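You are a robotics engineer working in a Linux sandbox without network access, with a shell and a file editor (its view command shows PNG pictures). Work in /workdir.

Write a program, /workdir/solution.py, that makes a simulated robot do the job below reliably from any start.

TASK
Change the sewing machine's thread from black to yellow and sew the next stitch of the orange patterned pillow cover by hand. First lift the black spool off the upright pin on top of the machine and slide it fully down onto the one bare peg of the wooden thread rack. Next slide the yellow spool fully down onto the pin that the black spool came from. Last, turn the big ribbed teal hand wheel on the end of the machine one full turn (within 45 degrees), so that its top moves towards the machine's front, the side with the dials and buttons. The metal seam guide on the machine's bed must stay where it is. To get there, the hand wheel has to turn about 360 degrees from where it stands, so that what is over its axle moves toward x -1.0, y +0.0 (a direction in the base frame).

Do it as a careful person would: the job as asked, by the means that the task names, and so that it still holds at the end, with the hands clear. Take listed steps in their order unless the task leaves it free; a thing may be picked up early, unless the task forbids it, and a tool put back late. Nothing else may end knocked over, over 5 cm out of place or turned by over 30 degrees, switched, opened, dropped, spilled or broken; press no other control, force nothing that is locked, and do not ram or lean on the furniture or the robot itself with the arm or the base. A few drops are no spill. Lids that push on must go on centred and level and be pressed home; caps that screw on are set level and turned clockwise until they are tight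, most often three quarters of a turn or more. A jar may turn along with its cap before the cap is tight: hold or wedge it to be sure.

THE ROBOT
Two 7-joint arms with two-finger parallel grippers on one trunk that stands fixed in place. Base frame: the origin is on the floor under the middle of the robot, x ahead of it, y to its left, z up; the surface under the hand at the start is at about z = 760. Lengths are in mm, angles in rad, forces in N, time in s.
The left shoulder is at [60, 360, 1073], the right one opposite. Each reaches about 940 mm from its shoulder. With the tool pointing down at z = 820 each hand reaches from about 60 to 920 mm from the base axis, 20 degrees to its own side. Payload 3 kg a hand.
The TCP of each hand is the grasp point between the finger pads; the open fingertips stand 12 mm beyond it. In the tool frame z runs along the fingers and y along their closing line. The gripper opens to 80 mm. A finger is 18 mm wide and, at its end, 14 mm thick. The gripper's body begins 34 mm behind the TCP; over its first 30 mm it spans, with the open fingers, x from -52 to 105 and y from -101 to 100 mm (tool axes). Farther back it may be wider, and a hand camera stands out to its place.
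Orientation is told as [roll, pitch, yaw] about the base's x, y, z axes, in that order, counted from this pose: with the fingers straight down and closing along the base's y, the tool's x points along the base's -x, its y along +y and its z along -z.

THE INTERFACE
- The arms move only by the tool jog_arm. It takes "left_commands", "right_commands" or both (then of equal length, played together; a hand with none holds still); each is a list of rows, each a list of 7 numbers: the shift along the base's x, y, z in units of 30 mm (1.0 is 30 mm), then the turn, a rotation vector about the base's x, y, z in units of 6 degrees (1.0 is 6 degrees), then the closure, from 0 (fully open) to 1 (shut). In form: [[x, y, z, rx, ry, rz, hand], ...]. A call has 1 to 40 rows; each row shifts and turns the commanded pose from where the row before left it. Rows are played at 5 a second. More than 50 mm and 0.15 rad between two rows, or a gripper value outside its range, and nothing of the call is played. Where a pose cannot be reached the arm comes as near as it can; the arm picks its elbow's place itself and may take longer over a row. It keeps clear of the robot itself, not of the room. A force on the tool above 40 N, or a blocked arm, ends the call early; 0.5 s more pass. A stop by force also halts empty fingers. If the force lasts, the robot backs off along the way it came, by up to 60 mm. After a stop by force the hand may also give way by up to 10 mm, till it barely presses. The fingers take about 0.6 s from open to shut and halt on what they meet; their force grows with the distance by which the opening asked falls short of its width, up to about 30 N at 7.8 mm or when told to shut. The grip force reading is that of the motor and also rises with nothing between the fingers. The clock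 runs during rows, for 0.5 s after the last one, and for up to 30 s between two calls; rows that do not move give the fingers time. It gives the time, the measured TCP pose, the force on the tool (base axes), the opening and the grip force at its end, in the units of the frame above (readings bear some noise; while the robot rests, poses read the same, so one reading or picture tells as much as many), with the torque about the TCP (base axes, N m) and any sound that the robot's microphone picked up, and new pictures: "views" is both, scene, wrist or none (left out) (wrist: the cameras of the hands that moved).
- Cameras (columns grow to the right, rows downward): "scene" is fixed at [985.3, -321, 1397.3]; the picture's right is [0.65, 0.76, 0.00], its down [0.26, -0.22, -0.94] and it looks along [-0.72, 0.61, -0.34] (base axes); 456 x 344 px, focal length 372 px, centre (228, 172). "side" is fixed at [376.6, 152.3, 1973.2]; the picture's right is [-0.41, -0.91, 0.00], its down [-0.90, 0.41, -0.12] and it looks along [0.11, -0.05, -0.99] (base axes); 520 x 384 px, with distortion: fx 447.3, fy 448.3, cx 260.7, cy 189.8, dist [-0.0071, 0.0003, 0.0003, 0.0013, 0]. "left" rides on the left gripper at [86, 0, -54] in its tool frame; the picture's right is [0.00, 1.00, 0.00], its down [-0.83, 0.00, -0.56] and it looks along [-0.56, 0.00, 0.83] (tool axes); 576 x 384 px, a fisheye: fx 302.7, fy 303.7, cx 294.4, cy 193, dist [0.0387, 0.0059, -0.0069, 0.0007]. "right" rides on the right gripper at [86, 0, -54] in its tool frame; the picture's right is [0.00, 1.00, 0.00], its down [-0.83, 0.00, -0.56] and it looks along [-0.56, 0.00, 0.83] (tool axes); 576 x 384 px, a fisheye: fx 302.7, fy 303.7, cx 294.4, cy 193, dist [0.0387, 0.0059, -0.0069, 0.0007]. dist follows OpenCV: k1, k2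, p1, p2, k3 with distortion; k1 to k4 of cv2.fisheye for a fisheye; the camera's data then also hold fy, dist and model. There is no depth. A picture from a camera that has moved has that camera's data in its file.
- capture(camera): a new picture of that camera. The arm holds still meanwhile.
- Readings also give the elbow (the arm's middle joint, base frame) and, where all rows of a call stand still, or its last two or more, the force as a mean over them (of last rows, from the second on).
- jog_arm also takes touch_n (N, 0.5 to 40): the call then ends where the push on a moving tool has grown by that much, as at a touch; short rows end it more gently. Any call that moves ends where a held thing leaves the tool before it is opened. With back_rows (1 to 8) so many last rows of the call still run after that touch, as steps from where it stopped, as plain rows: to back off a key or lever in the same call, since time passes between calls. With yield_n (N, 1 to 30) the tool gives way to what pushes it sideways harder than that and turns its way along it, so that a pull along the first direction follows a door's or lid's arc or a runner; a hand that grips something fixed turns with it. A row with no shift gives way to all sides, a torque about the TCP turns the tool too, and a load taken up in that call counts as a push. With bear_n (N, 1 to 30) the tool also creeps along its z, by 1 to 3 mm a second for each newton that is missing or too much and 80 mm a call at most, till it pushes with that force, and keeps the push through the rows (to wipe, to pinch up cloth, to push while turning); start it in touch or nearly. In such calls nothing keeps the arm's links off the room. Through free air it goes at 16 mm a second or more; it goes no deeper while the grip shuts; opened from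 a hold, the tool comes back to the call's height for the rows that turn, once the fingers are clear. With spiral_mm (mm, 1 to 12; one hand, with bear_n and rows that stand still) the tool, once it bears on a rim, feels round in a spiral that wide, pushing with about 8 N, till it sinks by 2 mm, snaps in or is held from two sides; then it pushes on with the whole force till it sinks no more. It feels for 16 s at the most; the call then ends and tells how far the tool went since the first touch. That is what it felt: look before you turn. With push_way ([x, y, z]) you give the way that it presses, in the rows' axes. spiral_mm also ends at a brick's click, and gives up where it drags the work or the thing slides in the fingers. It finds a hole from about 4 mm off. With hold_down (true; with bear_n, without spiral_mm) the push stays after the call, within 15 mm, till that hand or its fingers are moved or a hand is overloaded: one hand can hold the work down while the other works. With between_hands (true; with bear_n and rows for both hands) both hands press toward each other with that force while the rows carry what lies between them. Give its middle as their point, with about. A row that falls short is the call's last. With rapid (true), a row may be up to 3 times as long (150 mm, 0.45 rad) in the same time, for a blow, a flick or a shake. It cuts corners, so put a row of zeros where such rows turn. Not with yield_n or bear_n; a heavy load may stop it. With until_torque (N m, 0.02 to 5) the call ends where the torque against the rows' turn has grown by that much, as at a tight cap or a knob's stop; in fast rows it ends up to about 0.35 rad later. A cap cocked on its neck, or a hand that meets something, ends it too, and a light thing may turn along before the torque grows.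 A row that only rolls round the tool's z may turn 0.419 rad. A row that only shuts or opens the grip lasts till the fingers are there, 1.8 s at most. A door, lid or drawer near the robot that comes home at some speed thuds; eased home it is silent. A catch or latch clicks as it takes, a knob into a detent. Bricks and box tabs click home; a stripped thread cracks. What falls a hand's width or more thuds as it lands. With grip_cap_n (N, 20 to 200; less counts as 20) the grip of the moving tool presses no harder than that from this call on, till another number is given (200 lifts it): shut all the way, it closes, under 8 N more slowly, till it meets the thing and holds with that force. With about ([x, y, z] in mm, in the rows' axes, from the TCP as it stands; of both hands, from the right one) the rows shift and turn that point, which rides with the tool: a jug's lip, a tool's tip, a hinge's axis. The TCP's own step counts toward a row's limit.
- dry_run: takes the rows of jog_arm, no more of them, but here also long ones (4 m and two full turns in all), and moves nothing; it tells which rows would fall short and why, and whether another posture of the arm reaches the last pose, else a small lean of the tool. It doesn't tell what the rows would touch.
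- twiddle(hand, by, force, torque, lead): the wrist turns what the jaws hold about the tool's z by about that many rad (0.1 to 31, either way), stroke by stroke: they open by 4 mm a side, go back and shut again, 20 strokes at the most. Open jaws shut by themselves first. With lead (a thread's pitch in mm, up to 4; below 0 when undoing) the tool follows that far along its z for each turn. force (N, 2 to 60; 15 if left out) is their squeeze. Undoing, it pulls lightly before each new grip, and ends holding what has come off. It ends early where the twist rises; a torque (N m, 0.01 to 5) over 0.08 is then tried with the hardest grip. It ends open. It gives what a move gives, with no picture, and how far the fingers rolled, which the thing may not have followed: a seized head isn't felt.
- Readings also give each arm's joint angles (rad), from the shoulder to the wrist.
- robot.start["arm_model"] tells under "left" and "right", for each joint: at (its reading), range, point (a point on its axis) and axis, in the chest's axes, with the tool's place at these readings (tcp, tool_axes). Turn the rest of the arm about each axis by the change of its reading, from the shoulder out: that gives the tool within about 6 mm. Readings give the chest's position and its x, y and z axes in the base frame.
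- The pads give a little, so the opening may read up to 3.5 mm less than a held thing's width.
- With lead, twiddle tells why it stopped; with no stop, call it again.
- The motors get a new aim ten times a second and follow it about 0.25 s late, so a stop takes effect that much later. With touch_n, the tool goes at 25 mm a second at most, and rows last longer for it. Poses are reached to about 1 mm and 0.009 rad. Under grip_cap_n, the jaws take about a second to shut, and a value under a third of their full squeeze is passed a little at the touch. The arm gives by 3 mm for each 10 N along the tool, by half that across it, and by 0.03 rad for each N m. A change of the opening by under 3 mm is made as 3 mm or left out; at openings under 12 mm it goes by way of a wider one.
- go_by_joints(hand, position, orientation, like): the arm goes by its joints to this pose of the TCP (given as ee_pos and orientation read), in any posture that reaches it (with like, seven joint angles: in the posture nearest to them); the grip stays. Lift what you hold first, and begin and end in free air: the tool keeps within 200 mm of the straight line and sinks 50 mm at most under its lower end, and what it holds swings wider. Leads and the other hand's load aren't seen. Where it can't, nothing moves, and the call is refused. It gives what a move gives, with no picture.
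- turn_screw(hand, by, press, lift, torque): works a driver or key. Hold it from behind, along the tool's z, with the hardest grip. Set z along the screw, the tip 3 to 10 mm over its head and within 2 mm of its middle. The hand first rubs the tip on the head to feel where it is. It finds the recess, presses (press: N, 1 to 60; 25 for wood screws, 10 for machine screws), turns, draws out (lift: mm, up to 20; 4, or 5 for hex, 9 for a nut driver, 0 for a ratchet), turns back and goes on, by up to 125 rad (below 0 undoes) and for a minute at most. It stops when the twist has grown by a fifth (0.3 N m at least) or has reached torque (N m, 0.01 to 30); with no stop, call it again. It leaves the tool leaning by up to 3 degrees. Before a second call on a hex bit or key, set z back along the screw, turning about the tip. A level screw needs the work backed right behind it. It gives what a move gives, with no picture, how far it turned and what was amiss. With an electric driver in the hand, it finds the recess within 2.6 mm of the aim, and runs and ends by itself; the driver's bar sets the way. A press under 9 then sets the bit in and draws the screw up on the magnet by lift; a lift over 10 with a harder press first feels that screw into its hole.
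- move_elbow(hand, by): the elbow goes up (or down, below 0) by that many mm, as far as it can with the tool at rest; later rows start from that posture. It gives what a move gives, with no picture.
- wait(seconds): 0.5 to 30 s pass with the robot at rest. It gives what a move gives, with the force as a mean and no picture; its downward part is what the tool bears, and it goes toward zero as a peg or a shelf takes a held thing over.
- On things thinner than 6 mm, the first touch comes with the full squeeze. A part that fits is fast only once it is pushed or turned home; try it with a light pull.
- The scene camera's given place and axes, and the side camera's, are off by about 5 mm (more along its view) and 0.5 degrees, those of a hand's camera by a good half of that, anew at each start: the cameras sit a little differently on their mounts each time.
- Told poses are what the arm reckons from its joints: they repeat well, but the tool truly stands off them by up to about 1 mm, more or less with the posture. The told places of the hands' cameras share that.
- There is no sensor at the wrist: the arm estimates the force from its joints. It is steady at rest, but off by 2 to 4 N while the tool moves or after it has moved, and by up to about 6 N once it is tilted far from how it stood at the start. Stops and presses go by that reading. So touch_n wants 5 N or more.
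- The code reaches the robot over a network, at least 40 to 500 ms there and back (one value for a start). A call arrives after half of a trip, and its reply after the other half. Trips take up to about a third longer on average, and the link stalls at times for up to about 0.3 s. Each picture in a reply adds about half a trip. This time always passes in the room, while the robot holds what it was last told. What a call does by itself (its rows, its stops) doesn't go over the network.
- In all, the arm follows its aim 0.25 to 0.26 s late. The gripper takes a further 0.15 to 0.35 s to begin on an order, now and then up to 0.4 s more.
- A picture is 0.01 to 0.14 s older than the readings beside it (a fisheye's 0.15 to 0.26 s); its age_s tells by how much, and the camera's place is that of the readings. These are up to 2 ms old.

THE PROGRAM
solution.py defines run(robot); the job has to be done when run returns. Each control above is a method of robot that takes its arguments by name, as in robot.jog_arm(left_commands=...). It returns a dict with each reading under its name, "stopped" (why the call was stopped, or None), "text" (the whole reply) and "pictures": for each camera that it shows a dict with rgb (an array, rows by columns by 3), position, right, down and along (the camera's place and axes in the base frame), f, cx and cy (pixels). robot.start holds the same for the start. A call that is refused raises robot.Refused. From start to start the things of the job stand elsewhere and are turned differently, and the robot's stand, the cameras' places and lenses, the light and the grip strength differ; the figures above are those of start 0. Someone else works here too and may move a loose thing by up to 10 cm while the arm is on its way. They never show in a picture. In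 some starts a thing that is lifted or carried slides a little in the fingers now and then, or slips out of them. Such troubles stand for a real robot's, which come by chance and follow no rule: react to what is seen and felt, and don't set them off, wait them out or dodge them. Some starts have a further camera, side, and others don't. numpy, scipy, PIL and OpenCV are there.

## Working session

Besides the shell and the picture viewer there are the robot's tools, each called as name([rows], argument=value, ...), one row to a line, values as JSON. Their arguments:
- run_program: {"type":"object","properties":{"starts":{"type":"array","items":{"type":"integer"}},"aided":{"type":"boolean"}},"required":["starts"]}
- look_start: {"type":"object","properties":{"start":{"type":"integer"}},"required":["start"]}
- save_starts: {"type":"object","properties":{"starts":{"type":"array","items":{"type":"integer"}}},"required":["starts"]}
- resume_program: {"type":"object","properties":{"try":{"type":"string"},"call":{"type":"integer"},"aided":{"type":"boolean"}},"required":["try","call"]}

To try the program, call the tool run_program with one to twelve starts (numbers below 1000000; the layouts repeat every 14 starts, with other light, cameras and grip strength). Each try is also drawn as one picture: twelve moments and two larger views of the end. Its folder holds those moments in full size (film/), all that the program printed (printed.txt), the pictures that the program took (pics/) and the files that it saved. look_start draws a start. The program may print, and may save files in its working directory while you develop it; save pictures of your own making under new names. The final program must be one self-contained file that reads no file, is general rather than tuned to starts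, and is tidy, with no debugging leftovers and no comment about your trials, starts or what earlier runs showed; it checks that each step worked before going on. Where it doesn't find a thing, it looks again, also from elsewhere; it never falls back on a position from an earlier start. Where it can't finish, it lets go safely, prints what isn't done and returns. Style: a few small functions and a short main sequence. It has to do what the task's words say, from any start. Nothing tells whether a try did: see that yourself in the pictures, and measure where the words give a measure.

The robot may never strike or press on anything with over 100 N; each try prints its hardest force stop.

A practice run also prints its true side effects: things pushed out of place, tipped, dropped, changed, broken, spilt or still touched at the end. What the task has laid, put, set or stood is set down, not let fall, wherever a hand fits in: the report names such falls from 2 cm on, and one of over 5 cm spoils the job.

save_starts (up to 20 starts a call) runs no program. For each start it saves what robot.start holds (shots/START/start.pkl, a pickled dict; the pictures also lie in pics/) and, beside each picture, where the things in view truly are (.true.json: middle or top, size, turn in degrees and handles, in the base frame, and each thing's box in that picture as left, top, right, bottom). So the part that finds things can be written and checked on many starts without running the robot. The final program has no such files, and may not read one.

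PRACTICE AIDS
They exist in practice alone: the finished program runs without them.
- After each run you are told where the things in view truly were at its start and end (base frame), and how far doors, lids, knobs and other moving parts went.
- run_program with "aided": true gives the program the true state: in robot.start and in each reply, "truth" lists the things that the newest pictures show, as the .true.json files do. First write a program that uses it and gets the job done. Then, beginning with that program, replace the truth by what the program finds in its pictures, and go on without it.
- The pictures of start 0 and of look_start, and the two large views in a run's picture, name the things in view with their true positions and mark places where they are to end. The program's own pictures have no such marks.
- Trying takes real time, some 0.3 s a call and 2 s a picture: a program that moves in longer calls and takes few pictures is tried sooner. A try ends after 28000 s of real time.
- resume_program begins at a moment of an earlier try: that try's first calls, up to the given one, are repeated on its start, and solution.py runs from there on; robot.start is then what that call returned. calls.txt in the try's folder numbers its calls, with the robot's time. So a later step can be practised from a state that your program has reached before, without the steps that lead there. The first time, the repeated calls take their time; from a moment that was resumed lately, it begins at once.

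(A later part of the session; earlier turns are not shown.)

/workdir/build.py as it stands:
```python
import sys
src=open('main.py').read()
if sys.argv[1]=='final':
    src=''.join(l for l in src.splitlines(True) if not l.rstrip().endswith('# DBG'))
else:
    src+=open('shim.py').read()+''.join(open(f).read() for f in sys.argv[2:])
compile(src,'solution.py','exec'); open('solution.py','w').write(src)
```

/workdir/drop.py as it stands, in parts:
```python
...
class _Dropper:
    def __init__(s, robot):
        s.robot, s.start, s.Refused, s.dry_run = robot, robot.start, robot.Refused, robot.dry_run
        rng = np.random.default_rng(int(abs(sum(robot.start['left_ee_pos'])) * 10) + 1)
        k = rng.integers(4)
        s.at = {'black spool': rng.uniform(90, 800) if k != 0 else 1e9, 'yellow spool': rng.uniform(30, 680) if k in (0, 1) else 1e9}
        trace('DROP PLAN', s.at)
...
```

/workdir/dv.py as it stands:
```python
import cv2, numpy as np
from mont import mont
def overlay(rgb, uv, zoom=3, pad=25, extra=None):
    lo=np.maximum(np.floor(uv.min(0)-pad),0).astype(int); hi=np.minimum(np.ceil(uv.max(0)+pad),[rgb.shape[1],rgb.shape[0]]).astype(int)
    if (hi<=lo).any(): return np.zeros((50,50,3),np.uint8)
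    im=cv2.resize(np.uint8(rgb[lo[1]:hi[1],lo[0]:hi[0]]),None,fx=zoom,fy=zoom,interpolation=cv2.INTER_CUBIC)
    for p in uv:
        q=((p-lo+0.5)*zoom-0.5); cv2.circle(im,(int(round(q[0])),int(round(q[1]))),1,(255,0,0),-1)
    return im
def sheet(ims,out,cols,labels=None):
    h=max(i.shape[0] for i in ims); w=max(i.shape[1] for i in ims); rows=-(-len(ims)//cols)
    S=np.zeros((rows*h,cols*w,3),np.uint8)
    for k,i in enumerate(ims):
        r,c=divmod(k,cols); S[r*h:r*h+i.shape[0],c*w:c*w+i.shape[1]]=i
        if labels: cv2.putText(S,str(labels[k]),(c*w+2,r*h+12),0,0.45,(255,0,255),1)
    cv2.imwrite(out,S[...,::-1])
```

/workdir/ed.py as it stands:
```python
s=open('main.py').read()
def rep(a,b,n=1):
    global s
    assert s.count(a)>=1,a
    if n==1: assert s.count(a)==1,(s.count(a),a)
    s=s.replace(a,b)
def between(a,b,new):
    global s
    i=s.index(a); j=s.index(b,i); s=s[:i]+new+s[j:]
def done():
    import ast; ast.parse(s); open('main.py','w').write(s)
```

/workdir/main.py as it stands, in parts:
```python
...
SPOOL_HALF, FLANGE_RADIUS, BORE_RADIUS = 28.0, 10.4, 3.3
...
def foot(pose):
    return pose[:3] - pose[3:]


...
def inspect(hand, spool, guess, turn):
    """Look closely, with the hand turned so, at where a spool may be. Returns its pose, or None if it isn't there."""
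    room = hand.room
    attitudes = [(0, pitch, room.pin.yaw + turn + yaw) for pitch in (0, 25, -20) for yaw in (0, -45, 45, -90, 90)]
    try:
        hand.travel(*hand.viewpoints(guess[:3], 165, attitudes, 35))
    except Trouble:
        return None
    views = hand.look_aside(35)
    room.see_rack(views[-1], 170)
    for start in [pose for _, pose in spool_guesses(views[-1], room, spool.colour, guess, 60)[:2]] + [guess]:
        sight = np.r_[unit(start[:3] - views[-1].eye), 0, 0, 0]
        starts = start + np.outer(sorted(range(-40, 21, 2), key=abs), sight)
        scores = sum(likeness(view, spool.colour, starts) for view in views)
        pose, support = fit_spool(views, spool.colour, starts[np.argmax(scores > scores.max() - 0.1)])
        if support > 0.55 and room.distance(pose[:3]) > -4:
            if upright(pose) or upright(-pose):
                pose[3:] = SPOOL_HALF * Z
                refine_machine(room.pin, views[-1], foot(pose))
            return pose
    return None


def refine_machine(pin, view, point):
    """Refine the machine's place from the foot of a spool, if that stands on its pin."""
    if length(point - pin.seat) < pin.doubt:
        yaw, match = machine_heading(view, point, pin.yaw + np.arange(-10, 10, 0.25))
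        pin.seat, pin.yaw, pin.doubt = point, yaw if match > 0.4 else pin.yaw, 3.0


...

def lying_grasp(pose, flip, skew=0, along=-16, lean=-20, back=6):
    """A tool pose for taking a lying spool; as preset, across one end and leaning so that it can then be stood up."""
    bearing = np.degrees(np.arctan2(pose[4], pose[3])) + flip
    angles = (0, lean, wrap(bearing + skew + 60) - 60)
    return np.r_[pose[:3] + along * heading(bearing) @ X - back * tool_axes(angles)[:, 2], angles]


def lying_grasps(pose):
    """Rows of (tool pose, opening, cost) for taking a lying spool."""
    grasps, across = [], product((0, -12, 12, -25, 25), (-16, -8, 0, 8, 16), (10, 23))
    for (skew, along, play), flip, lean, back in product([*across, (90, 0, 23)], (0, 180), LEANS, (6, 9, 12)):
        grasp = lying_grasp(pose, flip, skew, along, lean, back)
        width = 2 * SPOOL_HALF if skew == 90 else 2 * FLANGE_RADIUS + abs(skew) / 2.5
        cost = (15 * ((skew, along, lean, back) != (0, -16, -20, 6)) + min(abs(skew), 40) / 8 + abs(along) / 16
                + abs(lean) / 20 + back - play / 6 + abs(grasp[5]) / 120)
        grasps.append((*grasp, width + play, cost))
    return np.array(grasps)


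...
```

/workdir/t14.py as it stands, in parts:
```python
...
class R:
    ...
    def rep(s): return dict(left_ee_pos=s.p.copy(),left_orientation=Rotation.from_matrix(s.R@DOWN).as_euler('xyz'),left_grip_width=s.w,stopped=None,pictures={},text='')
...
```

```bash
cd /workdir && python - <<'E'
exec(open('ed.py').read())
rep("along=-16, lean=-20, back=6)","along=-16, lean=-20, back=7)")
rep("LEANS, (6, 9, 12))","LEANS, (7, 9, 12))")
rep("!= (0, -16, -20, 6))","!= (0, -16, -20, 7))")
rep('''                refine_machine(room.pin, views[-1], foot(pose))
            return pose
''','''                refine_machine(room.pin, views[-1], foot(pose))
            pose[2] = max(pose[2], room.table + FLANGE_RADIUS)
            return pose
''')
done()
E
python - <<'E'
s=open('/workdir/drop.py').read()
s=s.replace("rng.uniform(90, 800) if k != 0 else 1e9","rng.uniform(70, 380) if k != 0 else 1e9").replace("rng.uniform(30, 680) if k in (0, 1) else 1e9","rng.uniform(40, 300) if k != 1 else 1e9")
open('/workdir/drop.py','w').write(s)
E
timeout 300 python t14.py 0 3 | cut -c1-200; cp main.py main_v5.py; python build.py dev drop.py
```

```text
[722. 272.] [-296. -262.  784.] 116 ['[  0.   0. -52.  49.  26.] gap 0.0']  [-280.  -10.  769.   -0.   28.    0.] [-280.  -10.  787.    0.    0.   28.] DONE 12s
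[672. 272.] [-288. -207.  784.]  71 ['[  0.   0. -97.  49.  26.] gap 0.0']  [-280.  -10.  769.    0.   28.    0.] [-280.   40.  787.    0.    0.   28.] DONE 13s
[672. 322.] [-252. -241.  786.]   6 ['[   0.  -20. -174.   44.    7.] gap 7.3']  [-280.   90.  787.    0.    0.   28.] DONE 7s
[672. 272.] [-236.  -19.  770.]  64 ['[  0. -20.  64.  44.   6.] gap 2.2']  [-245.  -10.  787.    0.    0.   28.] DONE 6s
[722. 272.] [-320.   29.  770.]  15 ['[   0.  -20. -165.   44.    7.] gap 2.6']  [-280.   40.  787.    0.    0.   28.] DONE 9s
[722. 222.] [ -34. -378.  770.]  61 ['[ 0. 20. 73. 49. 21.] gap 2.6']  FAIL the left arm has no clear way held=True 32s
[722. 322.] [-289.   64.  770.]  36 ['[ 0.  0. 36. 44. 18.] gap 5.4']  [-280.  140.  769.   20.   20.    0.] [-280.  140.  787.   -0.   -0.   28.] DONE 12s
```

run_program(starts=[14,15,16,17,18,19,20,21])

```text
start 14: the program ran to its end; ended at 436 s after 200 calls; force stops 0; side effects: none; picture: runs/012_start14/film.png
truly, at the start (base frame, mm): thread spool middle [622.0, 322.0, 1082.0], turned -90.0 degrees; middle front peg of the thread rack top [306.0, 50.0, 773.0], turned -90.0 degrees; thread spool middle [438.0, 177.0, 788.0], turned -58.0 degrees; spool pin top [622.0, 322.0, 1054.0], turned -90.0 degrees; hand wheel middle [608.0, 190.0, 1006.0], turned to 0.0 degrees (shut 0.0, open 360.0); magnetic seam guide middle [608.0, 476.0, 846.0], turned -90.0 degrees; carrying handle middle [635.0, 415.0, 1060.0], turned to -0.0 degrees (shut 0.0, open 90.0); winder spindle middle [592.0, 254.0, 1062.0], turned to -0.0 degrees (shut 0.0, open 360.0); speed slider middle [554.0, 402.0, 982.0], slid to 0.0 (shut 0.0, open 48.0); thread tension dial middle [551.0, 545.0, 1008.0],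 turned to 0.0 degrees (shut -80.0, open 80.0); reverse button middle [558.0, 446.0, 981.0], slid to -0.0 (shut 0.0, open 4.0); sew button middle [558.0, 476.0, 981.0], slid to -0.0 (shut 0.0, open 4.0); stitch pattern dial middle [551.0, 260.0, 1008.0], turned to -60.0 degrees (shut -60.0, open 60.0); stitch length dial middle [552.0, 260.0, 916.0], turned to -30.0 degrees (shut -90.0, open 90.0); presser foot lever middle [669.0, 510.0, 957.0], turned to -0.0 degrees (shut 0.0, open 70.0); sewing machine middle [583.0, 388.0, 931.0], turned -90.0 degrees
truly, at the end (base frame, mm): thread spool middle [305.0, 50.0, 802.0], turned -118.0 degrees; middle front peg of the thread rack top [305.0, 50.0, 773.0], turned -90.0 degrees; thread spool middle [622.0, 322.0, 1082.0], turned -61.0 degrees; spool pin top [622.0, 322.0, 1054.0], turned -90.0 degrees; hand wheel middle [608.0, 190.0, 1006.0], turned to 360.0 degrees (shut 0.0, open 360.0); magnetic seam guide middle [608.0, 476.0, 846.0], turned -90.0 degrees; thread tension dial middle [551.0, 545.0, 1008.0], turned to 0.0 degrees (shut -80.0, open 80.0); take-up lever middle [559.0, 511.0, 1018.0], slid to -0.0 (shut -38.0, open 2.0); sew button middle [558.0, 476.0, 981.0], slid to -0.0 (shut 0.0, open 4.0); reverse button middle [558.0, 446.0, 981.0], slid to -0.0 (shut 0.0, open 4.0); speed slider middle [554.0, 402.0, 982.0], slid to 0.0 (shut 0.0, open 48.0); carrying handle middle [635.0, 415.0, 1060.0], turned to -0.0 degrees (shut 0.0, open 90.0)
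truly, parts that move: hand wheel turns from 0 (shut) to 360 (open) degrees: 0 at the start, 0 to 360 on the way, 360 at the end; carrying handle turns from 0 (shut) to 90 (open) degrees: -0 at the start, -0 to -0 on the way, -0 at the end; winder spindle turns from 0 (shut) to 360 (open) degrees: -0 at the start, -0 to -0 on the way, 0 at the end; speed slider slides from 0 (shut) to 48 (open) mm: 0 at the start, 0 to 0 on the way, 0 at the end; thread tension dial turns from -80 (shut) to 80 (open) degrees: 0 at the start, 0 to 0 on the way, 0 at the end; reverse button slides from 0 (shut) to 4 (open) mm: -0 at the start, -0 to -0 on the way, -0 at the end; sew button slides from 0 (shut) to 4 (open) mm: -0 at the start, -0 to -0 on the way, -0 at the end; stitch pattern dial turns from -60 (shut) to 60 (open) degrees: -60 at the start, -60 to -60 on the way, -60 at the end
Trying again: the spool is not in the fingers.
Done.

start 15: the program ran to its end; ended at 592 s after 288 calls; force stops 0; side effects: none; picture: runs/012_start15/film.png
truly, at the start (base frame, mm): thread spool middle [722.0, 272.0, 1082.0], turned -90.0 degrees; middle front peg of the thread rack top [406.0, 0.0, 773.0], turned -90.0 degrees; thread spool middle [531.0, 200.0, 788.0], turned -24.0 degrees; spool pin top [722.0, 272.0, 1054.0], turned -90.0 degrees; hand wheel middle [708.0, 140.0, 1006.0], turned to 0.0 degrees (shut 0.0, open 360.0); magnetic seam guide middle [708.0, 426.0, 846.0], turned -90.0 degrees; carrying handle middle [735.0, 365.0, 1060.0], turned to -0.0 degrees (shut 0.0, open 90.0); winder spindle middle [692.0, 204.0, 1062.0], turned to -0.0 degrees (shut 0.0, open 360.0); thread tension dial middle [651.0, 495.0, 1008.0], turned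 to 0.0 degrees (shut -80.0, open 80.0); speed slider middle [654.0, 352.0, 982.0], slid to 0.0 (shut 0.0, open 48.0); reverse button middle [658.0, 396.0, 981.0], slid to -0.0 (shut 0.0, open 4.0); sew button middle [658.0, 426.0, 981.0], slid to -0.0 (shut 0.0, open 4.0); stitch pattern dial middle [651.0, 210.0, 1008.0], turned to -60.0 degrees (shut -60.0, open 60.0)
truly, at the end (base frame, mm): 
truly, parts that move: hand wheel turns from 0 (shut) to 360 (open) degrees: 0 at the start, 0 to 0.7 on the way, 0.7 at the end; carrying handle turns from 0 (shut) to 90 (open) degrees: -0 at the start, -0 to -0 on the way, -0 at the end; winder spindle turns from 0 (shut) to 360 (open) degrees: -0 at the start, -0 to -0 on the way, -0 at the end; thread tension dial turns from -80 (shut) to 80 (open) degrees: 0 at the start, 0 to 0 on the way, 0 at the end; speed slider slides from 0 (shut) to 48 (open) mm: 0 at the start, 0 to 0 on the way, 0 at the end; reverse button slides from 0 (shut) to 4 (open) mm: -0 at the start, -0 to -0 on the way, -0 at the end; sew button slides from 0 (shut) to 4 (open) mm: -0 at the start, -0 to -0 on the way, -0 at the end; stitch pattern dial turns from -60 (shut) to 60 (open) degrees: -60 at the start, -60 to -60 on the way, -60 at the end
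Trying again: the spool is not in the fingers.
Trying again: the spool is not in the fingers.
Done.

start 16: the program ran to its end; ended at 679 s after 308 calls; force stops 0; side effects: spool yellow was dropped, not set down; spool black was dropped, not set down; picture: runs/012_start16/film.png
truly, at the start (base frame, mm): thread spool middle [672.0, 222.0, 1082.0], turned -90.0 degrees; middle front peg of the thread rack top [356.0, -50.0, 773.0], turned -90.0 degrees; thread spool middle [481.0, 174.0, 788.0], turned -49.0 degrees; spool pin top [672.0, 222.0, 1054.0], turned -90.0 degrees; hand wheel middle [658.0, 90.0, 1006.0], turned to 0.0 degrees (shut 0.0, open 360.0); magnetic seam guide middle [658.0, 376.0, 846.0], turned -90.0 degrees; carrying handle middle [685.0, 315.0, 1060.0], turned to -0.0 degrees (shut 0.0, open 90.0); winder spindle middle [642.0, 154.0, 1062.0], turned to -0.0 degrees (shut 0.0, open 360.0); speed slider middle [604.0, 302.0, 982.0], slid to 0.0 (shut 0.0, open 48.0); reverse button middle [608.0, 346.0, 981.0], slid to -0.0 (shut 0.0, open 4.0); thread tension dial middle [601.0, 445.0, 1008.0], turned to 0.0 degrees (shut -80.0, open 80.0); stitch pattern dial middle [601.0, 160.0, 1008.0], turned to -60.0 degrees (shut -60.0, open 60.0); sew button middle [608.0, 376.0, 981.0], slid to -0.0 (shut 0.0, open 4.0); presser foot lever middle [719.0, 410.0, 957.0], turned to -0.0 degrees (shut 0.0, open 70.0); stitch length dial middle [602.0, 160.0, 916.0], turned to -30.0 degrees (shut -90.0, open 90.0); sewing machine middle [633.0, 288.0, 931.0], turned -90.0 degrees
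truly, at the end (base frame, mm): thread spool middle [355.0, -50.0, 802.0], turned -22.0 degrees; middle front peg of the thread rack top [356.0, -50.0, 773.0], turned -90.0 degrees; thread spool middle [672.0, 221.0, 1082.0], turned 158.0 degrees; spool pin top [672.0, 222.0, 1054.0], turned -90.0 degrees; hand wheel middle [658.0, 90.0, 1006.0], turned to 358.3 degrees (shut 0.0, open 360.0); magnetic seam guide middle [658.0, 376.0, 846.0], turned -90.0 degrees; thread tension dial middle [601.0, 445.0, 1008.0], turned to 0.0 degrees (shut -80.0, open 80.0); take-up lever middle [609.0, 411.0, 1019.0], slid to 0.2 (shut -38.0, open 2.0)
truly, parts that move: hand wheel turns from 0 (shut) to 360 (open) degrees: 0 at the start, 0 to 358.4 on the way, 358.3 at the end; carrying handle turns from 0 (shut) to 90 (open) degrees: -0 at the start, -0 to -0 on the way, -0 at the end; winder spindle turns from 0 (shut) to 360 (open) degrees: -0 at the start, -0 to -0 on the way, -0 at the end; speed slider slides from 0 (shut) to 48 (open) mm: 0 at the start, 0 to 0 on the way, 0 at the end; reverse button slides from 0 (shut) to 4 (open) mm: -0 at the start, -0 to -0 on the way, -0 at the end; thread tension dial turns from -80 (shut) to 80 (open) degrees: 0 at the start, 0 to 0 on the way, 0 at the end; stitch pattern dial turns from -60 (shut) to 60 (open) degrees: -60 at the start, -60 to -60 on the way, -60 at the end; sew button slides from 0 (shut) to 4 (open) mm: -0 at the start, -0 to -0 on the way, -0 at the end
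Trying again: the spool is not in the fingers.
Trying again: the spool is not in the fingers.
Trying again: the spool is not in the fingers.
Done.

start 17: the program ran to its end; ended at 187 s after 97 calls; force stops 0; side effects: none; picture: runs/012_start17/film.png
truly, at the start (base frame, mm): thread spool middle [722.0, 322.0, 1082.0], turned -90.0 degrees; middle front peg of the thread rack top [406.0, 50.0, 773.0], turned -90.0 degrees; thread spool middle [530.0, 295.0, 788.0], turned -80.0 degrees; spool pin top [722.0, 322.0, 1054.0], turned -90.0 degrees; hand wheel middle [708.0, 190.0, 1006.0], turned to 0.0 degrees (shut 0.0, open 360.0); magnetic seam guide middle [708.0, 476.0, 846.0], turned -90.0 degrees; carrying handle middle [735.0, 415.0, 1060.0], turned to -0.0 degrees (shut 0.0, open 90.0); winder spindle middle [692.0, 254.0, 1062.0], turned to -0.0 degrees (shut 0.0, open 360.0); thread tension dial middle [651.0, 545.0, 1008.0], turned to 0.0 degrees (shut -80.0, open 80.0); speed slider middle [654.0, 402.0, 982.0], slid to 0.0 (shut 0.0, open 48.0); reverse button middle [658.0, 446.0, 981.0], slid to -0.0 (shut 0.0, open 4.0); sew button middle [658.0, 476.0, 981.0], slid to -0.0 (shut 0.0, open 4.0); stitch pattern dial middle [651.0, 260.0, 1008.0], turned to -60.0 degrees (shut -60.0, open 60.0)
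truly, at the end (base frame, mm): thread spool middle [407.0, 311.0, 770.0], turned -44.0 degrees; middle front peg of the thread rack top [406.0, 50.0, 773.0], turned -90.0 degrees; thread spool middle [551.0, 346.0, 770.0], turned -29.0 degrees; spool pin top [722.0, 322.0, 1054.0], turned -90.0 degrees; hand wheel middle [708.0, 190.0, 1006.0], turned to 0.4 degrees (shut 0.0, open 360.0); magnetic seam guide middle [708.0, 476.0, 846.0], turned -90.0 degrees
truly, parts that move: hand wheel turns from 0 (shut) to 360 (open) degrees: 0 at the start, 0 to 0.4 on the way, 0.4 at the end; carrying handle turns from 0 (shut) to 90 (open) degrees: -0 at the start, -0 to -0 on the way, -0 at the end; winder spindle turns from 0 (shut) to 360 (open) degrees: -0 at the start, -0 to -0 on the way, -0 at the end; thread tension dial turns from -80 (shut) to 80 (open) degrees: 0 at the start, 0 to 0 on the way, 0 at the end; speed slider slides from 0 (shut) to 48 (open) mm: 0 at the start, 0 to 0 on the way, 0 at the end; reverse button slides from 0 (shut) to 4 (open) mm: -0 at the start, -0 to -0 on the way, -0 at the end; sew button slides from 0 (shut) to 4 (open) mm: -0 at the start, -0 to -0 on the way, -0 at the end; stitch pattern dial turns from -60 (shut) to 60 (open) degrees: -60 at the start, -60 to -60 on the way, -60 at the end
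Trying again: the spool is not in the fingers.
Trying again: the left arm did not get to its goal.
Stopped: the hand could not be freed.
Could not withdraw: the left arm did not get to its goal.
Not done: black spool onto the rack; yellow spool onto the machine; one turn of the hand wheel.

start 18: the program ran to its end; ended at 505 s after 218 calls; force stops 0; side effects: none; picture: runs/012_start18/film.png
truly, at the start (base frame, mm): thread spool middle [672.0, 272.0, 1082.0], turned -90.0 degrees; middle front peg of the thread rack top [356.0, 0.0, 773.0], turned -90.0 degrees; thread spool middle [464.0, 312.0, 788.0], turned -54.0 degrees; spool pin top [672.0, 272.0, 1054.0], turned -90.0 degrees; hand wheel middle [658.0, 140.0, 1006.0], turned to 0.0 degrees (shut 0.0, open 360.0); magnetic seam guide middle [658.0, 426.0, 846.0], turned -90.0 degrees; carrying handle middle [685.0, 365.0, 1060.0], turned to -0.0 degrees (shut 0.0, open 90.0); thread tension dial middle [601.0, 495.0, 1008.0], turned to 0.0 degrees (shut -80.0, open 80.0); sew button middle [608.0, 426.0, 981.0], slid to -0.0 (shut 0.0, open 4.0); reverse button middle [608.0, 396.0, 981.0], slid to -0.0 (shut 0.0, open 4.0); speed slider middle [604.0, 352.0, 982.0], slid to 0.0 (shut 0.0, open 48.0); winder spindle middle [642.0, 204.0, 1062.0], turned to -0.0 degrees (shut 0.0, open 360.0); stitch pattern dial middle [601.0, 210.0, 1008.0], turned to -60.0 degrees (shut -60.0, open 60.0)
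truly, at the end (base frame, mm): thread spool middle [356.0, -1.0, 802.0], turned -90.0 degrees; middle front peg of the thread rack top [356.0, 0.0, 773.0], turned -90.0 degrees; thread spool middle [673.0, 272.0, 1082.0], turned -112.0 degrees; spool pin top [672.0, 272.0, 1054.0], turned -90.0 degrees; hand wheel middle [658.0, 140.0, 1006.0], turned to 357.8 degrees (shut 0.0, open 360.0); magnetic seam guide middle [658.0, 426.0, 846.0], turned -90.0 degrees; thread tension dial middle [601.0, 495.0, 1008.0], turned to 0.0 degrees (shut -80.0, open 80.0); take-up lever middle [609.0, 461.0, 1019.0], slid to 0.2 (shut -38.0, open 2.0); sew button middle [608.0, 426.0, 981.0], slid to -0.0 (shut 0.0, open 4.0)
truly, parts that move: hand wheel turns from 0 (shut) to 360 (open) degrees: 0 at the start, 0 to 357.8 on the way, 357.8 at the end; carrying handle turns from 0 (shut) to 90 (open) degrees: -0 at the start, -0 to -0 on the way, -0 at the end; thread tension dial turns from -80 (shut) to 80 (open) degrees: 0 at the start, 0 to 0 on the way, 0 at the end; sew button slides from 0 (shut) to 4 (open) mm: -0 at the start, -0 to -0 on the way, -0 at the end; reverse button slides from 0 (shut) to 4 (open) mm: -0 at the start, -0 to -0 on the way, -0 at the end; speed slider slides from 0 (shut) to 48 (open) mm: 0 at the start, 0 to 0 on the way, 0 at the end; winder spindle turns from 0 (shut) to 360 (open) degrees: -0 at the start, -0 to -0 on the way, 0 at the end; stitch pattern dial turns from -60 (shut) to 60 (open) degrees: -60 at the start, -60 to -60 on the way, -60 at the end
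Trying again: the spool is not in the fingers.
Done.

start 19: the program ran to its end; ended at 494 s after 217 calls; force stops 0; side effects: none; picture: runs/012_start19/film.png
truly, at the start (base frame, mm): thread spool middle [622.0, 272.0, 1082.0], turned -90.0 degrees; middle front peg of the thread rack top [306.0, 0.0, 773.0], turned -90.0 degrees; thread spool middle [442.0, 228.0, 788.0], turned 70.0 degrees; spool pin top [622.0, 272.0, 1054.0], turned -90.0 degrees; hand wheel middle [608.0, 140.0, 1006.0], turned to 0.0 degrees (shut 0.0, open 360.0); magnetic seam guide middle [608.0, 426.0, 846.0], turned -90.0 degrees; carrying handle middle [635.0, 365.0, 1060.0], turned to -0.0 degrees (shut 0.0, open 90.0); winder spindle middle [592.0, 204.0, 1062.0], turned to -0.0 degrees (shut 0.0, open 360.0); thread tension dial middle [551.0, 495.0, 1008.0], turned to 0.0 degrees (shut -80.0, open 80.0); speed slider middle [554.0, 352.0, 982.0], slid to 0.0 (shut 0.0, open 48.0); reverse button middle [558.0, 396.0, 981.0], slid to -0.0 (shut 0.0, open 4.0); sew button middle [558.0, 426.0, 981.0], slid to -0.0 (shut 0.0, open 4.0); stitch pattern dial middle [551.0, 210.0, 1008.0], turned to -60.0 degrees (shut -60.0, open 60.0)
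truly, at the end (base frame, mm): thread spool middle [306.0, -1.0, 802.0], turned 113.0 degrees; middle front peg of the thread rack top [306.0, 0.0, 773.0], turned -90.0 degrees; thread spool middle [622.0, 272.0, 1082.0], turned 68.0 degrees; spool pin top [622.0, 272.0, 1054.0], turned -90.0 degrees; hand wheel middle [608.0, 140.0, 1006.0], turned to 362.3 degrees (shut 0.0, open 360.0); magnetic seam guide middle [608.0, 426.0, 846.0], turned -90.0 degrees; thread tension dial middle [551.0, 495.0, 1008.0], turned to -0.0 degrees (shut -80.0, open 80.0); take-up lever middle [559.0, 461.0, 1018.0], slid to -0.3 (shut -38.0, open 2.0); sew button middle [558.0, 426.0, 981.0], slid to -0.0 (shut 0.0, open 4.0); reverse button middle [558.0, 396.0, 981.0], slid to -0.0 (shut 0.0, open 4.0); speed slider middle [554.0, 352.0, 982.0], slid to 0.0 (shut 0.0, open 48.0)
truly, parts that move: hand wheel turns from 0 (shut) to 360 (open) degrees: 0 at the start, 0 to 362.3 on the way, 362.3 at the end; carrying handle turns from 0 (shut) to 90 (open) degrees: -0 at the start, -0 to -0 on the way, -0 at the end; winder spindle turns from 0 (shut) to 360 (open) degrees: -0 at the start, -0 to -0 on the way, -0 at the end; thread tension dial turns from -80 (shut) to 80 (open) degrees: 0 at the start, 0 to 0 on the way, -0 at the end; speed slider slides from 0 (shut) to 48 (open) mm: 0 at the start, 0 to 0 on the way, 0 at the end; reverse button slides from 0 (shut) to 4 (open) mm: -0 at the start, -0 to -0 on the way, -0 at the end; sew button slides from 0 (shut) to 4 (open) mm: -0 at the start, -0 to -0 on the way, -0 at the end; stitch pattern dial turns from -60 (shut) to 60 (open) degrees: -60 at the start, -60 to -60 on the way, -60 at the end
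Trying again: the spool is not in the fingers.
Done.

start 20: the program ran to its end; ended at 319 s after 172 calls; force stops 0; side effects: none; picture: runs/012_start20/film.png
truly, at the start (base frame, mm): thread spool middle [722.0, 272.0, 1082.0], turned -90.0 degrees; middle front peg of the thread rack top [406.0, 0.0, 773.0], turned -90.0 degrees; thread spool middle [496.0, 393.0, 788.0], turned 11.0 degrees; spool pin top [722.0, 272.0, 1054.0], turned -90.0 degrees; hand wheel middle [708.0, 140.0, 1006.0], turned to 0.0 degrees (shut 0.0, open 360.0); magnetic seam guide middle [708.0, 426.0, 846.0], turned -90.0 degrees; carrying handle middle [735.0, 365.0, 1060.0], turned to -0.0 degrees (shut 0.0, open 90.0); thread tension dial middle [651.0, 495.0, 1008.0], turned to 0.0 degrees (shut -80.0, open 80.0); sew button middle [658.0, 426.0, 981.0], slid to -0.0 (shut 0.0, open 4.0); reverse button middle [658.0, 396.0, 981.0], slid to -0.0 (shut 0.0, open 4.0)
truly, at the end (base frame, mm): thread spool middle [406.0, 0.0, 802.0], turned -90.0 degrees; middle front peg of the thread rack top [406.0, 0.0, 773.0], turned -90.0 degrees; thread spool middle [722.0, 273.0, 1082.0], turned 22.0 degrees; spool pin top [722.0, 272.0, 1054.0], turned -90.0 degrees; hand wheel middle [708.0, 140.0, 1006.0], turned to 359.4 degrees (shut 0.0, open 360.0); magnetic seam guide middle [708.0, 426.0, 846.0], turned -90.0 degrees; thread tension dial middle [651.0, 495.0, 1008.0], turned to -0.0 degrees (shut -80.0, open 80.0); take-up lever middle [659.0, 461.0, 1019.0], slid to 0.1 (shut -38.0, open 2.0)
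truly, parts that move: hand wheel turns from 0 (shut) to 360 (open) degrees: 0 at the start, 0 to 359.4 on the way, 359.4 at the end; carrying handle turns from 0 (shut) to 90 (open) degrees: -0 at the start, -0 to -0 on the way, -0 at the end; thread tension dial turns from -80 (shut) to 80 (open) degrees: 0 at the start, 0 to 0 on the way, -0 at the end; sew button slides from 0 (shut) to 4 (open) mm: -0 at the start, -0 to -0 on the way, -0 at the end; reverse button slides from 0 (shut) to 4 (open) mm: -0 at the start, -0 to -0 on the way, -0 at the end; stitch pattern dial turns from -60 (shut) to 60 (open) degrees: -60 at the start, -60 to -60 on the way, -60 at the end; winder spindle turns from 0 (shut) to 360 (open) degrees: -0 at the start, -0 to -0 on the way, -0 at the end; accessory flap turns from 0 (shut) to 88 (open) degrees: 0 at the start, 0 to 0 on the way, -0 at the end
Trying again: the spool is not in the fingers.
Done.

start 21: the program ran to its end; ended at 160 s after 81 calls; force stops 0; side effects: spool black is still touched; picture: runs/012_start21/film.png
truly, at the start (base frame, mm): thread spool middle [672.0, 222.0, 1082.0], turned -90.0 degrees; middle front peg of the thread rack top [356.0, -50.0, 773.0], turned -90.0 degrees; thread spool middle [490.0, 248.0, 788.0], turned 156.0 degrees; spool pin top [672.0, 222.0, 1054.0], turned -90.0 degrees; hand wheel middle [658.0, 90.0, 1006.0], turned to 0.0 degrees (shut 0.0, open 360.0); magnetic seam guide middle [658.0, 376.0, 846.0], turned -90.0 degrees; carrying handle middle [685.0, 315.0, 1060.0], turned to -0.0 degrees (shut 0.0, open 90.0); thread tension dial middle [601.0, 445.0, 1008.0], turned to 0.0 degrees (shut -80.0, open 80.0); winder spindle middle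 [642.0, 154.0, 1062.0], turned to -0.0 degrees (shut 0.0, open 360.0); reverse button middle [608.0, 346.0, 981.0], slid to -0.0 (shut 0.0, open 4.0); sew button middle [608.0, 376.0, 981.0], slid to -0.0 (shut 0.0, open 4.0); speed slider middle [604.0, 302.0, 982.0], slid to 0.0 (shut 0.0, open 48.0); stitch pattern dial middle [601.0, 160.0, 1008.0], turned to -60.0 degrees (shut -60.0, open 60.0)
truly, at the end (base frame, mm): thread spool middle [549.0, -34.0, 1159.0], turned 66.0 degrees; middle front peg of the thread rack top [356.0, -50.0, 773.0], turned -90.0 degrees; thread spool middle [490.0, 248.0, 788.0], turned 156.0 degrees; spool pin top [672.0, 222.0, 1054.0], turned -90.0 degrees; hand wheel middle [658.0, 90.0, 1006.0], turned to 0.3 degrees (shut 0.0, open 360.0); magnetic seam guide middle [658.0, 376.0, 846.0], turned -90.0 degrees; winder spindle middle [642.0, 154.0, 1062.0], turned to -0.0 degrees (shut 0.0, open 360.0); stitch pattern dial middle [601.0, 160.0, 1008.0], turned to -60.0 degrees (shut -60.0, open 60.0); stitch length dial middle [602.0, 160.0, 916.0], turned to -30.0 degrees (shut -90.0, open 90.0); power switch middle [641.0, 100.0, 865.0], turned to 12.0 degrees (shut -12.0, open 12.0); carrying handle middle [685.0, 315.0, 1060.0], turned to -0.0 degrees (shut 0.0, open 90.0); speed slider middle [604.0, 302.0, 982.0], slid to 0.0 (shut 0.0, open 48.0); thread spool middle [404.0, -50.0, 802.0], turned -90.0 degrees; thread spool middle [404.0, 2.0, 802.0], turned -90.0 degrees; thread spool middle [404.0, -102.0, 802.0], turned -90.0 degrees; empty bobbin middle [655.0, -28.0, 769.0], turned -90.0 degrees
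truly, parts that move: hand wheel turns from 0 (shut) to 360 (open) degrees: 0 at the start, 0 to 0.3 on the way, 0.3 at the end; carrying handle turns from 0 (shut) to 90 (open) degrees: -0 at the start, -0 to -0 on the way, -0 at the end; thread tension dial turns from -80 (shut) to 80 (open) degrees: 0 at the start, 0 to 0 on the way, 0 at the end; winder spindle turns from 0 (shut) to 360 (open) degrees: -0 at the start, -0 to -0 on the way, -0 at the end; reverse button slides from 0 (shut) to 4 (open) mm: -0 at the start, -0 to -0 on the way, -0 at the end; sew button slides from 0 (shut) to 4 (open) mm: -0 at the start, -0 to -0 on the way, -0 at the end; speed slider slides from 0 (shut) to 48 (open) mm: 0 at the start, 0 to 0 on the way, 0 at the end; stitch pattern dial turns from -60 (shut) to 60 (open) degrees: -60 at the start, -60 to -60 on the way, -60 at the end
Trying again: the spool is not in the fingers.
Trying again: the left arm has no clear way.
Stopped: the hand could not be freed.
Could not withdraw: the hand could not be freed.
Not done: black spool onto the rack; yellow spool onto the machine; one turn of the hand wheel.
```

```bash
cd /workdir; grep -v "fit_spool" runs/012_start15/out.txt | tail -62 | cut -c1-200
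```

```text
l 481.5 [ 721.3  271.4 1152.6    0.2   -0.     0.4] [ 0.3 -0.3 -0.6] F [ 0.6 -1.2  0.6] q [ 0.5  1.5 -0.2] w 20.0 pic67 
    HOLD [  0.78  -0.58   8.85  -0.01   0.14 -28.  ] 0.84
l 484.7 [ 721.8  271.5 1150.6    0.3   -0.     0.4] [-0.2 -0.5 -0.6] F [ 0.8 -1.3  0.6] q [ 0.5  1.5 -0.2] w 20.0  
l 486.0 [ 721.8  271.8 1148.9    0.3   -0.     0.4] [-0.4 -0.7 -0.5] F [ 0.7 -1.2  0.6] q [ 0.5  1.5 -0.2] w 20.0  
l 487.3 [ 722.   272.1 1147.     0.3   -0.     0.4] [-0.3  0.  -0.4] F [ 0.6 -0.8  0.8] q [ 0.5  1.5 -0.2] w 20.0  
l 488.6 [ 722.   271.7 1145.     0.3   -0.     0.4] [ 0.1 -0.1  0. ] F [ 0.1 -0.5  0.3] q [ 0.5  1.5 -0.2] w 20.0  
l 489.9 [ 721.8  271.7 1142.7    0.3   -0.     0.4] [ 0.4 -0.3 -0.4] F [0.3 0.1 0.6] q [ 0.5  1.5 -0.2] w 20.0  
    ENTRY [0. 0. 0.] [ 0.49 -0.13  1.74]
l 491.8 [ 721.8  271.7 1136.7    0.3   -0.     0.4] [ 0.4  0.  -0.2] F [-0.4 -0.9  0.8] q [ 0.5  1.5 -0.2] w 20.0  
    lag 0.20
l 493.4 [ 721.8  271.7 1132.7    0.3   -0.     0.4] [ 0.3 -0.1 -0.1] F [ 0.  -1.2  0.5] q [ 0.6  1.5 -0.2] w 20.0  
    lag 0.30
l 494.9 [ 721.8  271.7 1132.7    0.3   -0.     0.4] [ 0.3 -0.1 -0.1] F [ 0.  -1.2  0.5] q [ 0.6  1.5 -0.2] w 20.0 pic68 
    HOLD [  0.54  -0.43   9.04   0.01   0.14 -28.  ] 0.82
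l 500.1 [ 721.8  271.7 1091.4    0.3   -0.     0.4] [-0.3  0.1  2.1] F [-1.1 -1.9  6.5] q [ 0.6  1.4 -0.2] w 20.0  
l 501.6 [ 721.8  271.7 1091.4    0.3   -0.     0.4] [-0.3  0.2  2.1] F [-1.  -1.8  6.2] q [ 0.6  1.4 -0.2] w 20.0 pic69 
    HOLD [  0.49  -0.63   8.74   0.05   0.16 -28.  ] 0.84
    SEAT [0.17 0.16 1.05]
l 505.8 [ 721.8  271.7 1091.4    0.3   -0.     0.4] [-0.4  0.3  2.1] F [-0.7 -1.9  0.2] q [ 0.6  1.4 -0.2] w 28.9  
l 507.6 [ 721.8  271.7 1151.4    0.3   -0.     0.4] [ 0.2 -0.1 -0.7] F [-1.  -0.6  0. ] q [ 0.5  1.5 -0.2] w 28.9  
l 509.2 [ 714.6  270.9 1166.7    0.     0.     0.4] [-0.  -0.1 -0.6] F [-1.3 -0.7 -0.3] q [ 0.5  1.5 -0.1] w 28.9  
l 510.3 [ 714.6  270.9 1166.7    0.     0.     0.4] [ 0.1 -0.1 -0.1] F [-1.2 -0.6 -0.2] q [ 0.5  1.5 -0.1] w 28.9  
l 512.0 [ 714.9  235.9 1166.7    0.     0.     0.4] [ 0.2  0.2 -0.4] F [-0.4 -0.7  0.1] q [ 0.6  1.5 -0.1] w 28.9 pic70 
l 514.0 [ 714.3  305.9 1166.7    0.     0.     0.4] [-0.  -0.4 -0.3] F [-1.  -0.9  0.4] q [ 0.5  1.5 -0.2] w 28.9 pic71 
l 515.8 [ 714.6  270.9 1166.7    0.     0.     0.4] [-0.2 -0.3 -0.3] F [-0.5 -0.5  0.2] q [ 0.5  1.5 -0.1] w 28.9 pic72 
    see_rack None
    guesses [(1.0, [724, 271, 1082, 0, 0, 28]), (0.75, [727, 271, 1065, 28, 0, 0])]
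    heading -0.05 0.81
l 521.0 [ 300.  600. 1250.    0.    0.    0.] [0.3 0.5 0. ] F [ 0.  -1.1 -0.2] q [ 0.2  1.6 -1. ] w 28.9  
l 522.1 [ 300.  600. 1250.    0.    0.    0.] [-0.1 -0.6  0. ] F [ 0.2 -1.  -0.2] q [ 0.2  1.6 -1. ] w 28.9  
r 523.4 [ 300. -600. 1250.    0.    0.    0.] [ 0.4 -0.1  0.1] F [ 0.8 -0.8  1.4] q [-0.4  1.7 -0.3] w 79.9  
r 529.1 [ 708.5   49.2 1008.7   90.     0.     0.4] [ 0.9 -1.  -0.4] F [ 0.9 -0.4  1.4] q [ 2.1  1.6 -0.7] w 79.9  
r 530.2 [ 708.5   49.2 1008.7   90.     0.     0.4] [0.6 0.6 0.2] F [ 1.6 -0.8  2.3] q [ 2.1  1.6 -0.7] w 79.9  
r 534.1 [ 708.5   49.2 1008.7   90.   -90.     0.4] [0.4 0.5 0.5] F [-0.7  0.   2.3] q [ 2.2  1.6 -2.2] w 79.9 pic73 
r 540.5 [ 708.5   49.2 1008.7   90.    90.     0.4] [0.5 0.3 0.1] F [-0.3  0.   1.8] q [2.  1.5 0.9] w 79.9 pic74 
    wheel [ 2.51 -1.5  36.59] 0.50 fit#184
    wheel [-1.01 -6.85 37.11] 0.67 fit#185
    mark 359.00 90.14
    centre [ 707.23  139.16 1004.57]
r 542.1 [ 707.4  104.2 1004.6   90.    90.     0.4] [0.6 0.3 0.5] F [ 1.1 -0.3  2.3] q [2.  1.4 0.9] w 79.9  
r 544.0 [ 707.3  132.2 1004.6   90.    90.     0.4] [0.5 1.  0.5] F [1.1 0.1 1.2] q [2.1 1.4 0.9] w 79.9  
r 546.2 [ 707.3  132.2 1004.6   90.    90.     0.4] [0.7 0.7 0.3] F [1.3 0.  1. ] q [2.1 1.4 0.9] w 69.9  
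r 552.1 [ 707.3  132.2 1004.6   90.   -95.     0.4] [0.7 0.5 0.7] F [-0.4 -1.   2.8] q [ 2.3  1.5 -2.2] w 69.9  
r 553.8 [ 707.3  132.2 1004.6   90.   -95.     0.4] [0.6 0.2 0.7] F [ 0.6 -0.9  2.3] q [ 2.3  1.5 -2.2] w 79.9  
r 555.5 [ 707.4  104.2 1004.6   90.   -95.     0.4] [ 0.4  0.4 -0.1] F [ 0.3 -0.8  2.6] q [ 2.3  1.6 -2.2] w 79.9  
r 562.0 [ 707.8   49.2 1004.6   90.    90.     0.4] [0.1 0.9 0. ] F [-1.  -1.3  2.8] q [2.  1.5 0.9] w 79.9 pic75 
    mark 188.00 60.28
    turned 189.00
r 563.4 [ 707.4  104.2 1004.6   90.    90.     0.4] [-0.6  0.8 -0.4] F [-0.3 -0.8  1.7] q [2.1 1.4 0.9] w 79.9  
r 565.4 [ 707.3  132.2 1004.6   90.    90.     0.4] [-0.1  0.6 -0.2] F [ 0.2 -1.5  1.7] q [2.1 1.4 0.9] w 79.9  
r 567.1 [ 707.3  132.2 1004.6   90.    90.     0.4] [0.6 0.9 0.4] F [-1.2 -1.6  1.5] q [2.1 1.4 0.9] w 69.6  
r 572.6 [ 707.3  132.2 1004.6   90.   -81.     0.4] [0.7 0.9 0.6] F [-2.3 -0.7  3.6] q [ 2.3  1.5 -2. ] w 69.6  
r 574.1 [ 707.3  132.2 1004.6   90.   -81.     0.4] [0.4 0.4 0.3] F [-0.2 -0.7  2.9] q [ 2.3  1.5 -2. ] w 79.9  
r 575.8 [ 707.4  104.2 1004.6   90.   -81.     0.4] [0.1 0.2 0.1] F [-0.8 -2.   0.4] q [ 2.3  1.6 -2. ] w 79.9  
r 581.9 [ 707.8   49.2 1004.6   90.    90.     0.4] [-0.4  0.2  0.2] F [ 0.  -0.4  2. ] q [2.  1.5 0.9] w 79.9 pic76 
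    mark 357.00 88.57
    turned 358.00
l 582.9 [ 300.  600. 1250.    0.    0.    0.] [-0.1 -0.3 -0.3] F [-0.3 -0.9  0. ] q [ 0.2  1.6 -1. ] w 28.9  
l 584.0 [ 300.  600. 1250.    0.    0.    0.] [-0.1 -0.3 -0.3] F [-0.3 -0.9  0. ] q [ 0.2  1.6 -1. ] w 28.9  
r 590.3 [ 300. -600. 1250.    0.    0.    0.] [-0.1 -0.4  0.1] F [-0.5 -1.   1.9] q [-0.5  1.8 -0.2] w 79.9  
r 591.5 [ 300. -600. 1250.    0.    0.    0.] [-0.1 -0.6  0.1] F [-0.5 -1.   1.9] q [-0.5  1.8 -0.2] w 79.9  
    real 5571.51 cpu 78.36
```

View /workdir/runs/012_start15/film.png

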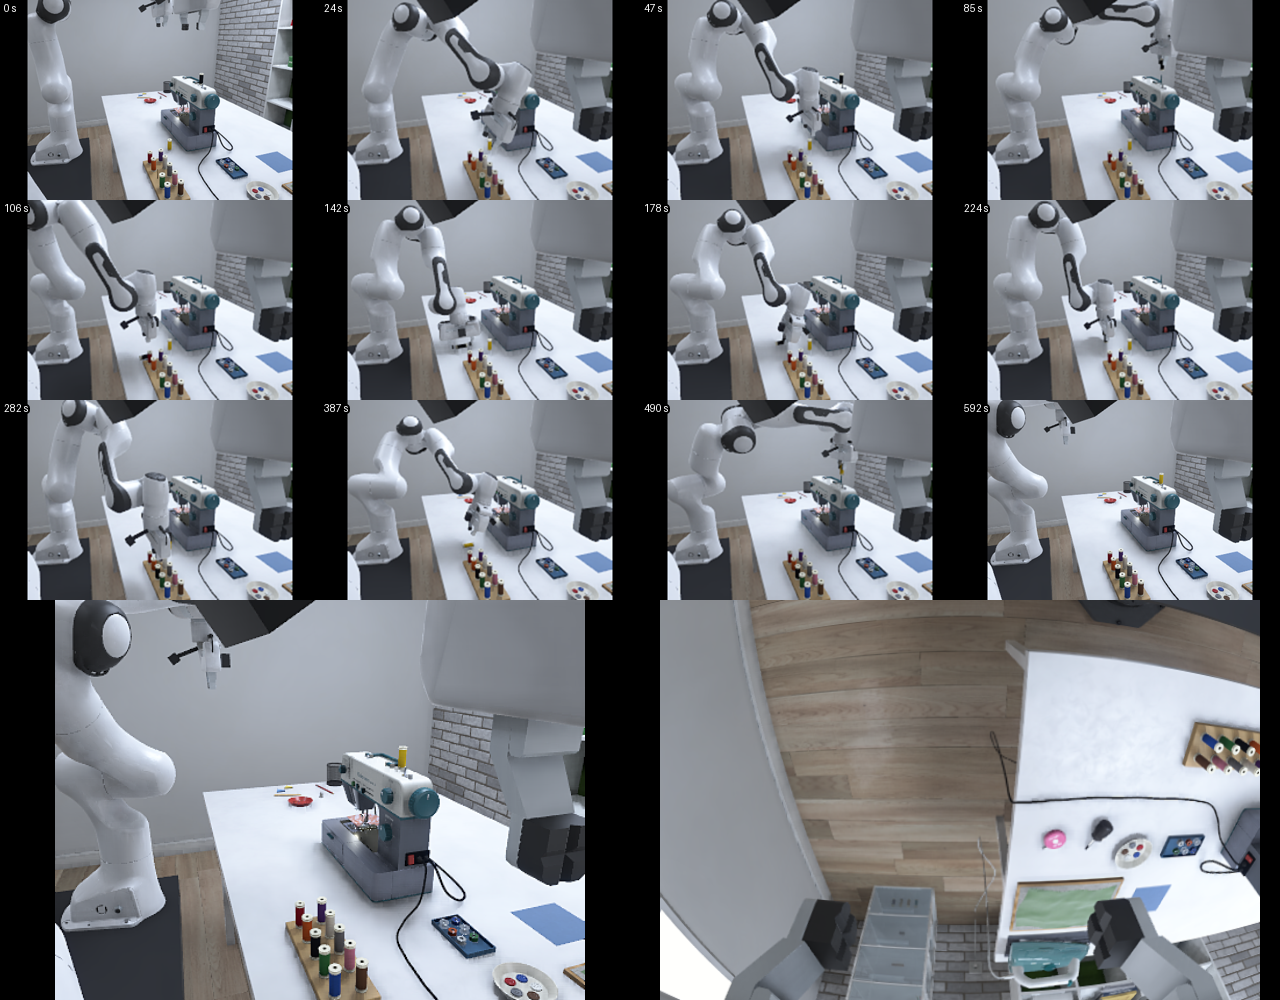

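```bash
cd /workdir && cat sl.py | head -30; python sl.py runs/012_start15 3 74 75 76; ls -la runs/012_start15 runs/012_start15/film | head -40; tail -22 runs/012_start15/calls.txt
```

```text
import sys,pickle,glob
from dv import *
run=glob.glob('runs/'+sys.argv[1]+'*')[0] if not sys.argv[1].startswith('runs') else sys.argv[1]
L=pickle.load(open(run+'/log.pkl','rb')); F=pickle.load(open(run+'/fits.pkl','rb'))
cols=int(sys.argv[2]); ims=[];lab=[]
for a in sys.argv[3:]:
    if a[0]=='f':
        for n,uv in F[int(a[1:])][1]:
            ims.append(overlay(L[n]['pic']['rgb'],uv,3,25)); lab.append(f'{a} pic{n}')
    else: ims.append(L[int(a)]['pic']['rgb']); lab.append('pic'+a)
sheet(ims,'view/a.png',cols,lab)
runs/012_start15:
total 51628
drwxr-xr-x  4 agent agent     4096 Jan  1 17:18 .
drwxr-xr-x 48 agent agent     4096 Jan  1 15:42 ..
-rw-r--r--  1 agent agent     5587 Jan  1  1970 calls.txt
drwxr-xr-x  2 agent agent     4096 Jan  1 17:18 film
-rw-r--r--  1 agent agent  1303908 Jan  1  1970 film.png
-rw-r--r--  1 agent agent   269352 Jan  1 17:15 fits.pkl
-rw-r--r--  1 agent agent 51148767 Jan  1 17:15 log.pkl
-rw-r--r--  1 agent agent    45584 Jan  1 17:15 out.txt
drwxr-xr-x  2 agent agent     4096 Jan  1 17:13 pics
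-rw-r--r--  1 agent agent      100 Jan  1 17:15 printed.txt
-rw-r--r--  1 agent agent    54527 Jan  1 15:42 solution.py

runs/012_start15/film:
total 2392
drwxr-xr-x 2 agent agent   4096 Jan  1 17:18 .
drwxr-xr-x 4 agent agent   4096 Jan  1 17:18 ..
-rw-r--r-- 1 agent agent 248642 Jan  1  1970 00_0s.png
-rw-r--r-- 1 agent agent 188144 Jan  1  1970 01_24s.png
-rw-r--r-- 1 agent agent 192575 Jan  1  1970 02_47s.png
-rw-r--r-- 1 agent agent 188987 Jan  1  1970 03_85s.png
-rw-r--r-- 1 agent agent 203087 Jan  1  1970 04_106s.png
-rw-r--r-- 1 agent agent 193581 Jan  1  1970 05_142s.png
-rw-r--r-- 1 agent agent 193202 Jan  1  1970 06_178s.png
-rw-r--r-- 1 agent agent 194109 Jan  1  1970 07_224s.png
-rw-r--r-- 1 agent agent 192894 Jan  1  1970 08_282s.png
-rw-r--r-- 1 agent agent 193023 Jan  1  1970 09_387s.png
-rw-r--r-- 1 agent agent 193256 Jan  1  1970 10_490s.png
-rw-r--r-- 1 agent agent 227285 Jan  1  1970 11_592s.png
267 530.2 s jog_arm
268 534.1 s jog_arm
269 540.5 s jog_arm
270 542.1 s jog_arm
271 544.0 s jog_arm
272 546.2 s jog_arm
273 552.1 s jog_arm
274 553.8 s jog_arm
275 555.5 s jog_arm
276 562.0 s jog_arm
277 563.4 s jog_arm
278 565.4 s jog_arm
279 567.1 s jog_arm
280 572.6 s jog_arm
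281 574.1 s jog_arm
282 575.8 s jog_arm
283 581.9 s jog_arm
284 582.9 s jog_arm
285 584.0 s jog_arm
286 584.3 s dry_run
287 590.3 s jog_arm
288 591.5 s jog_arm
```

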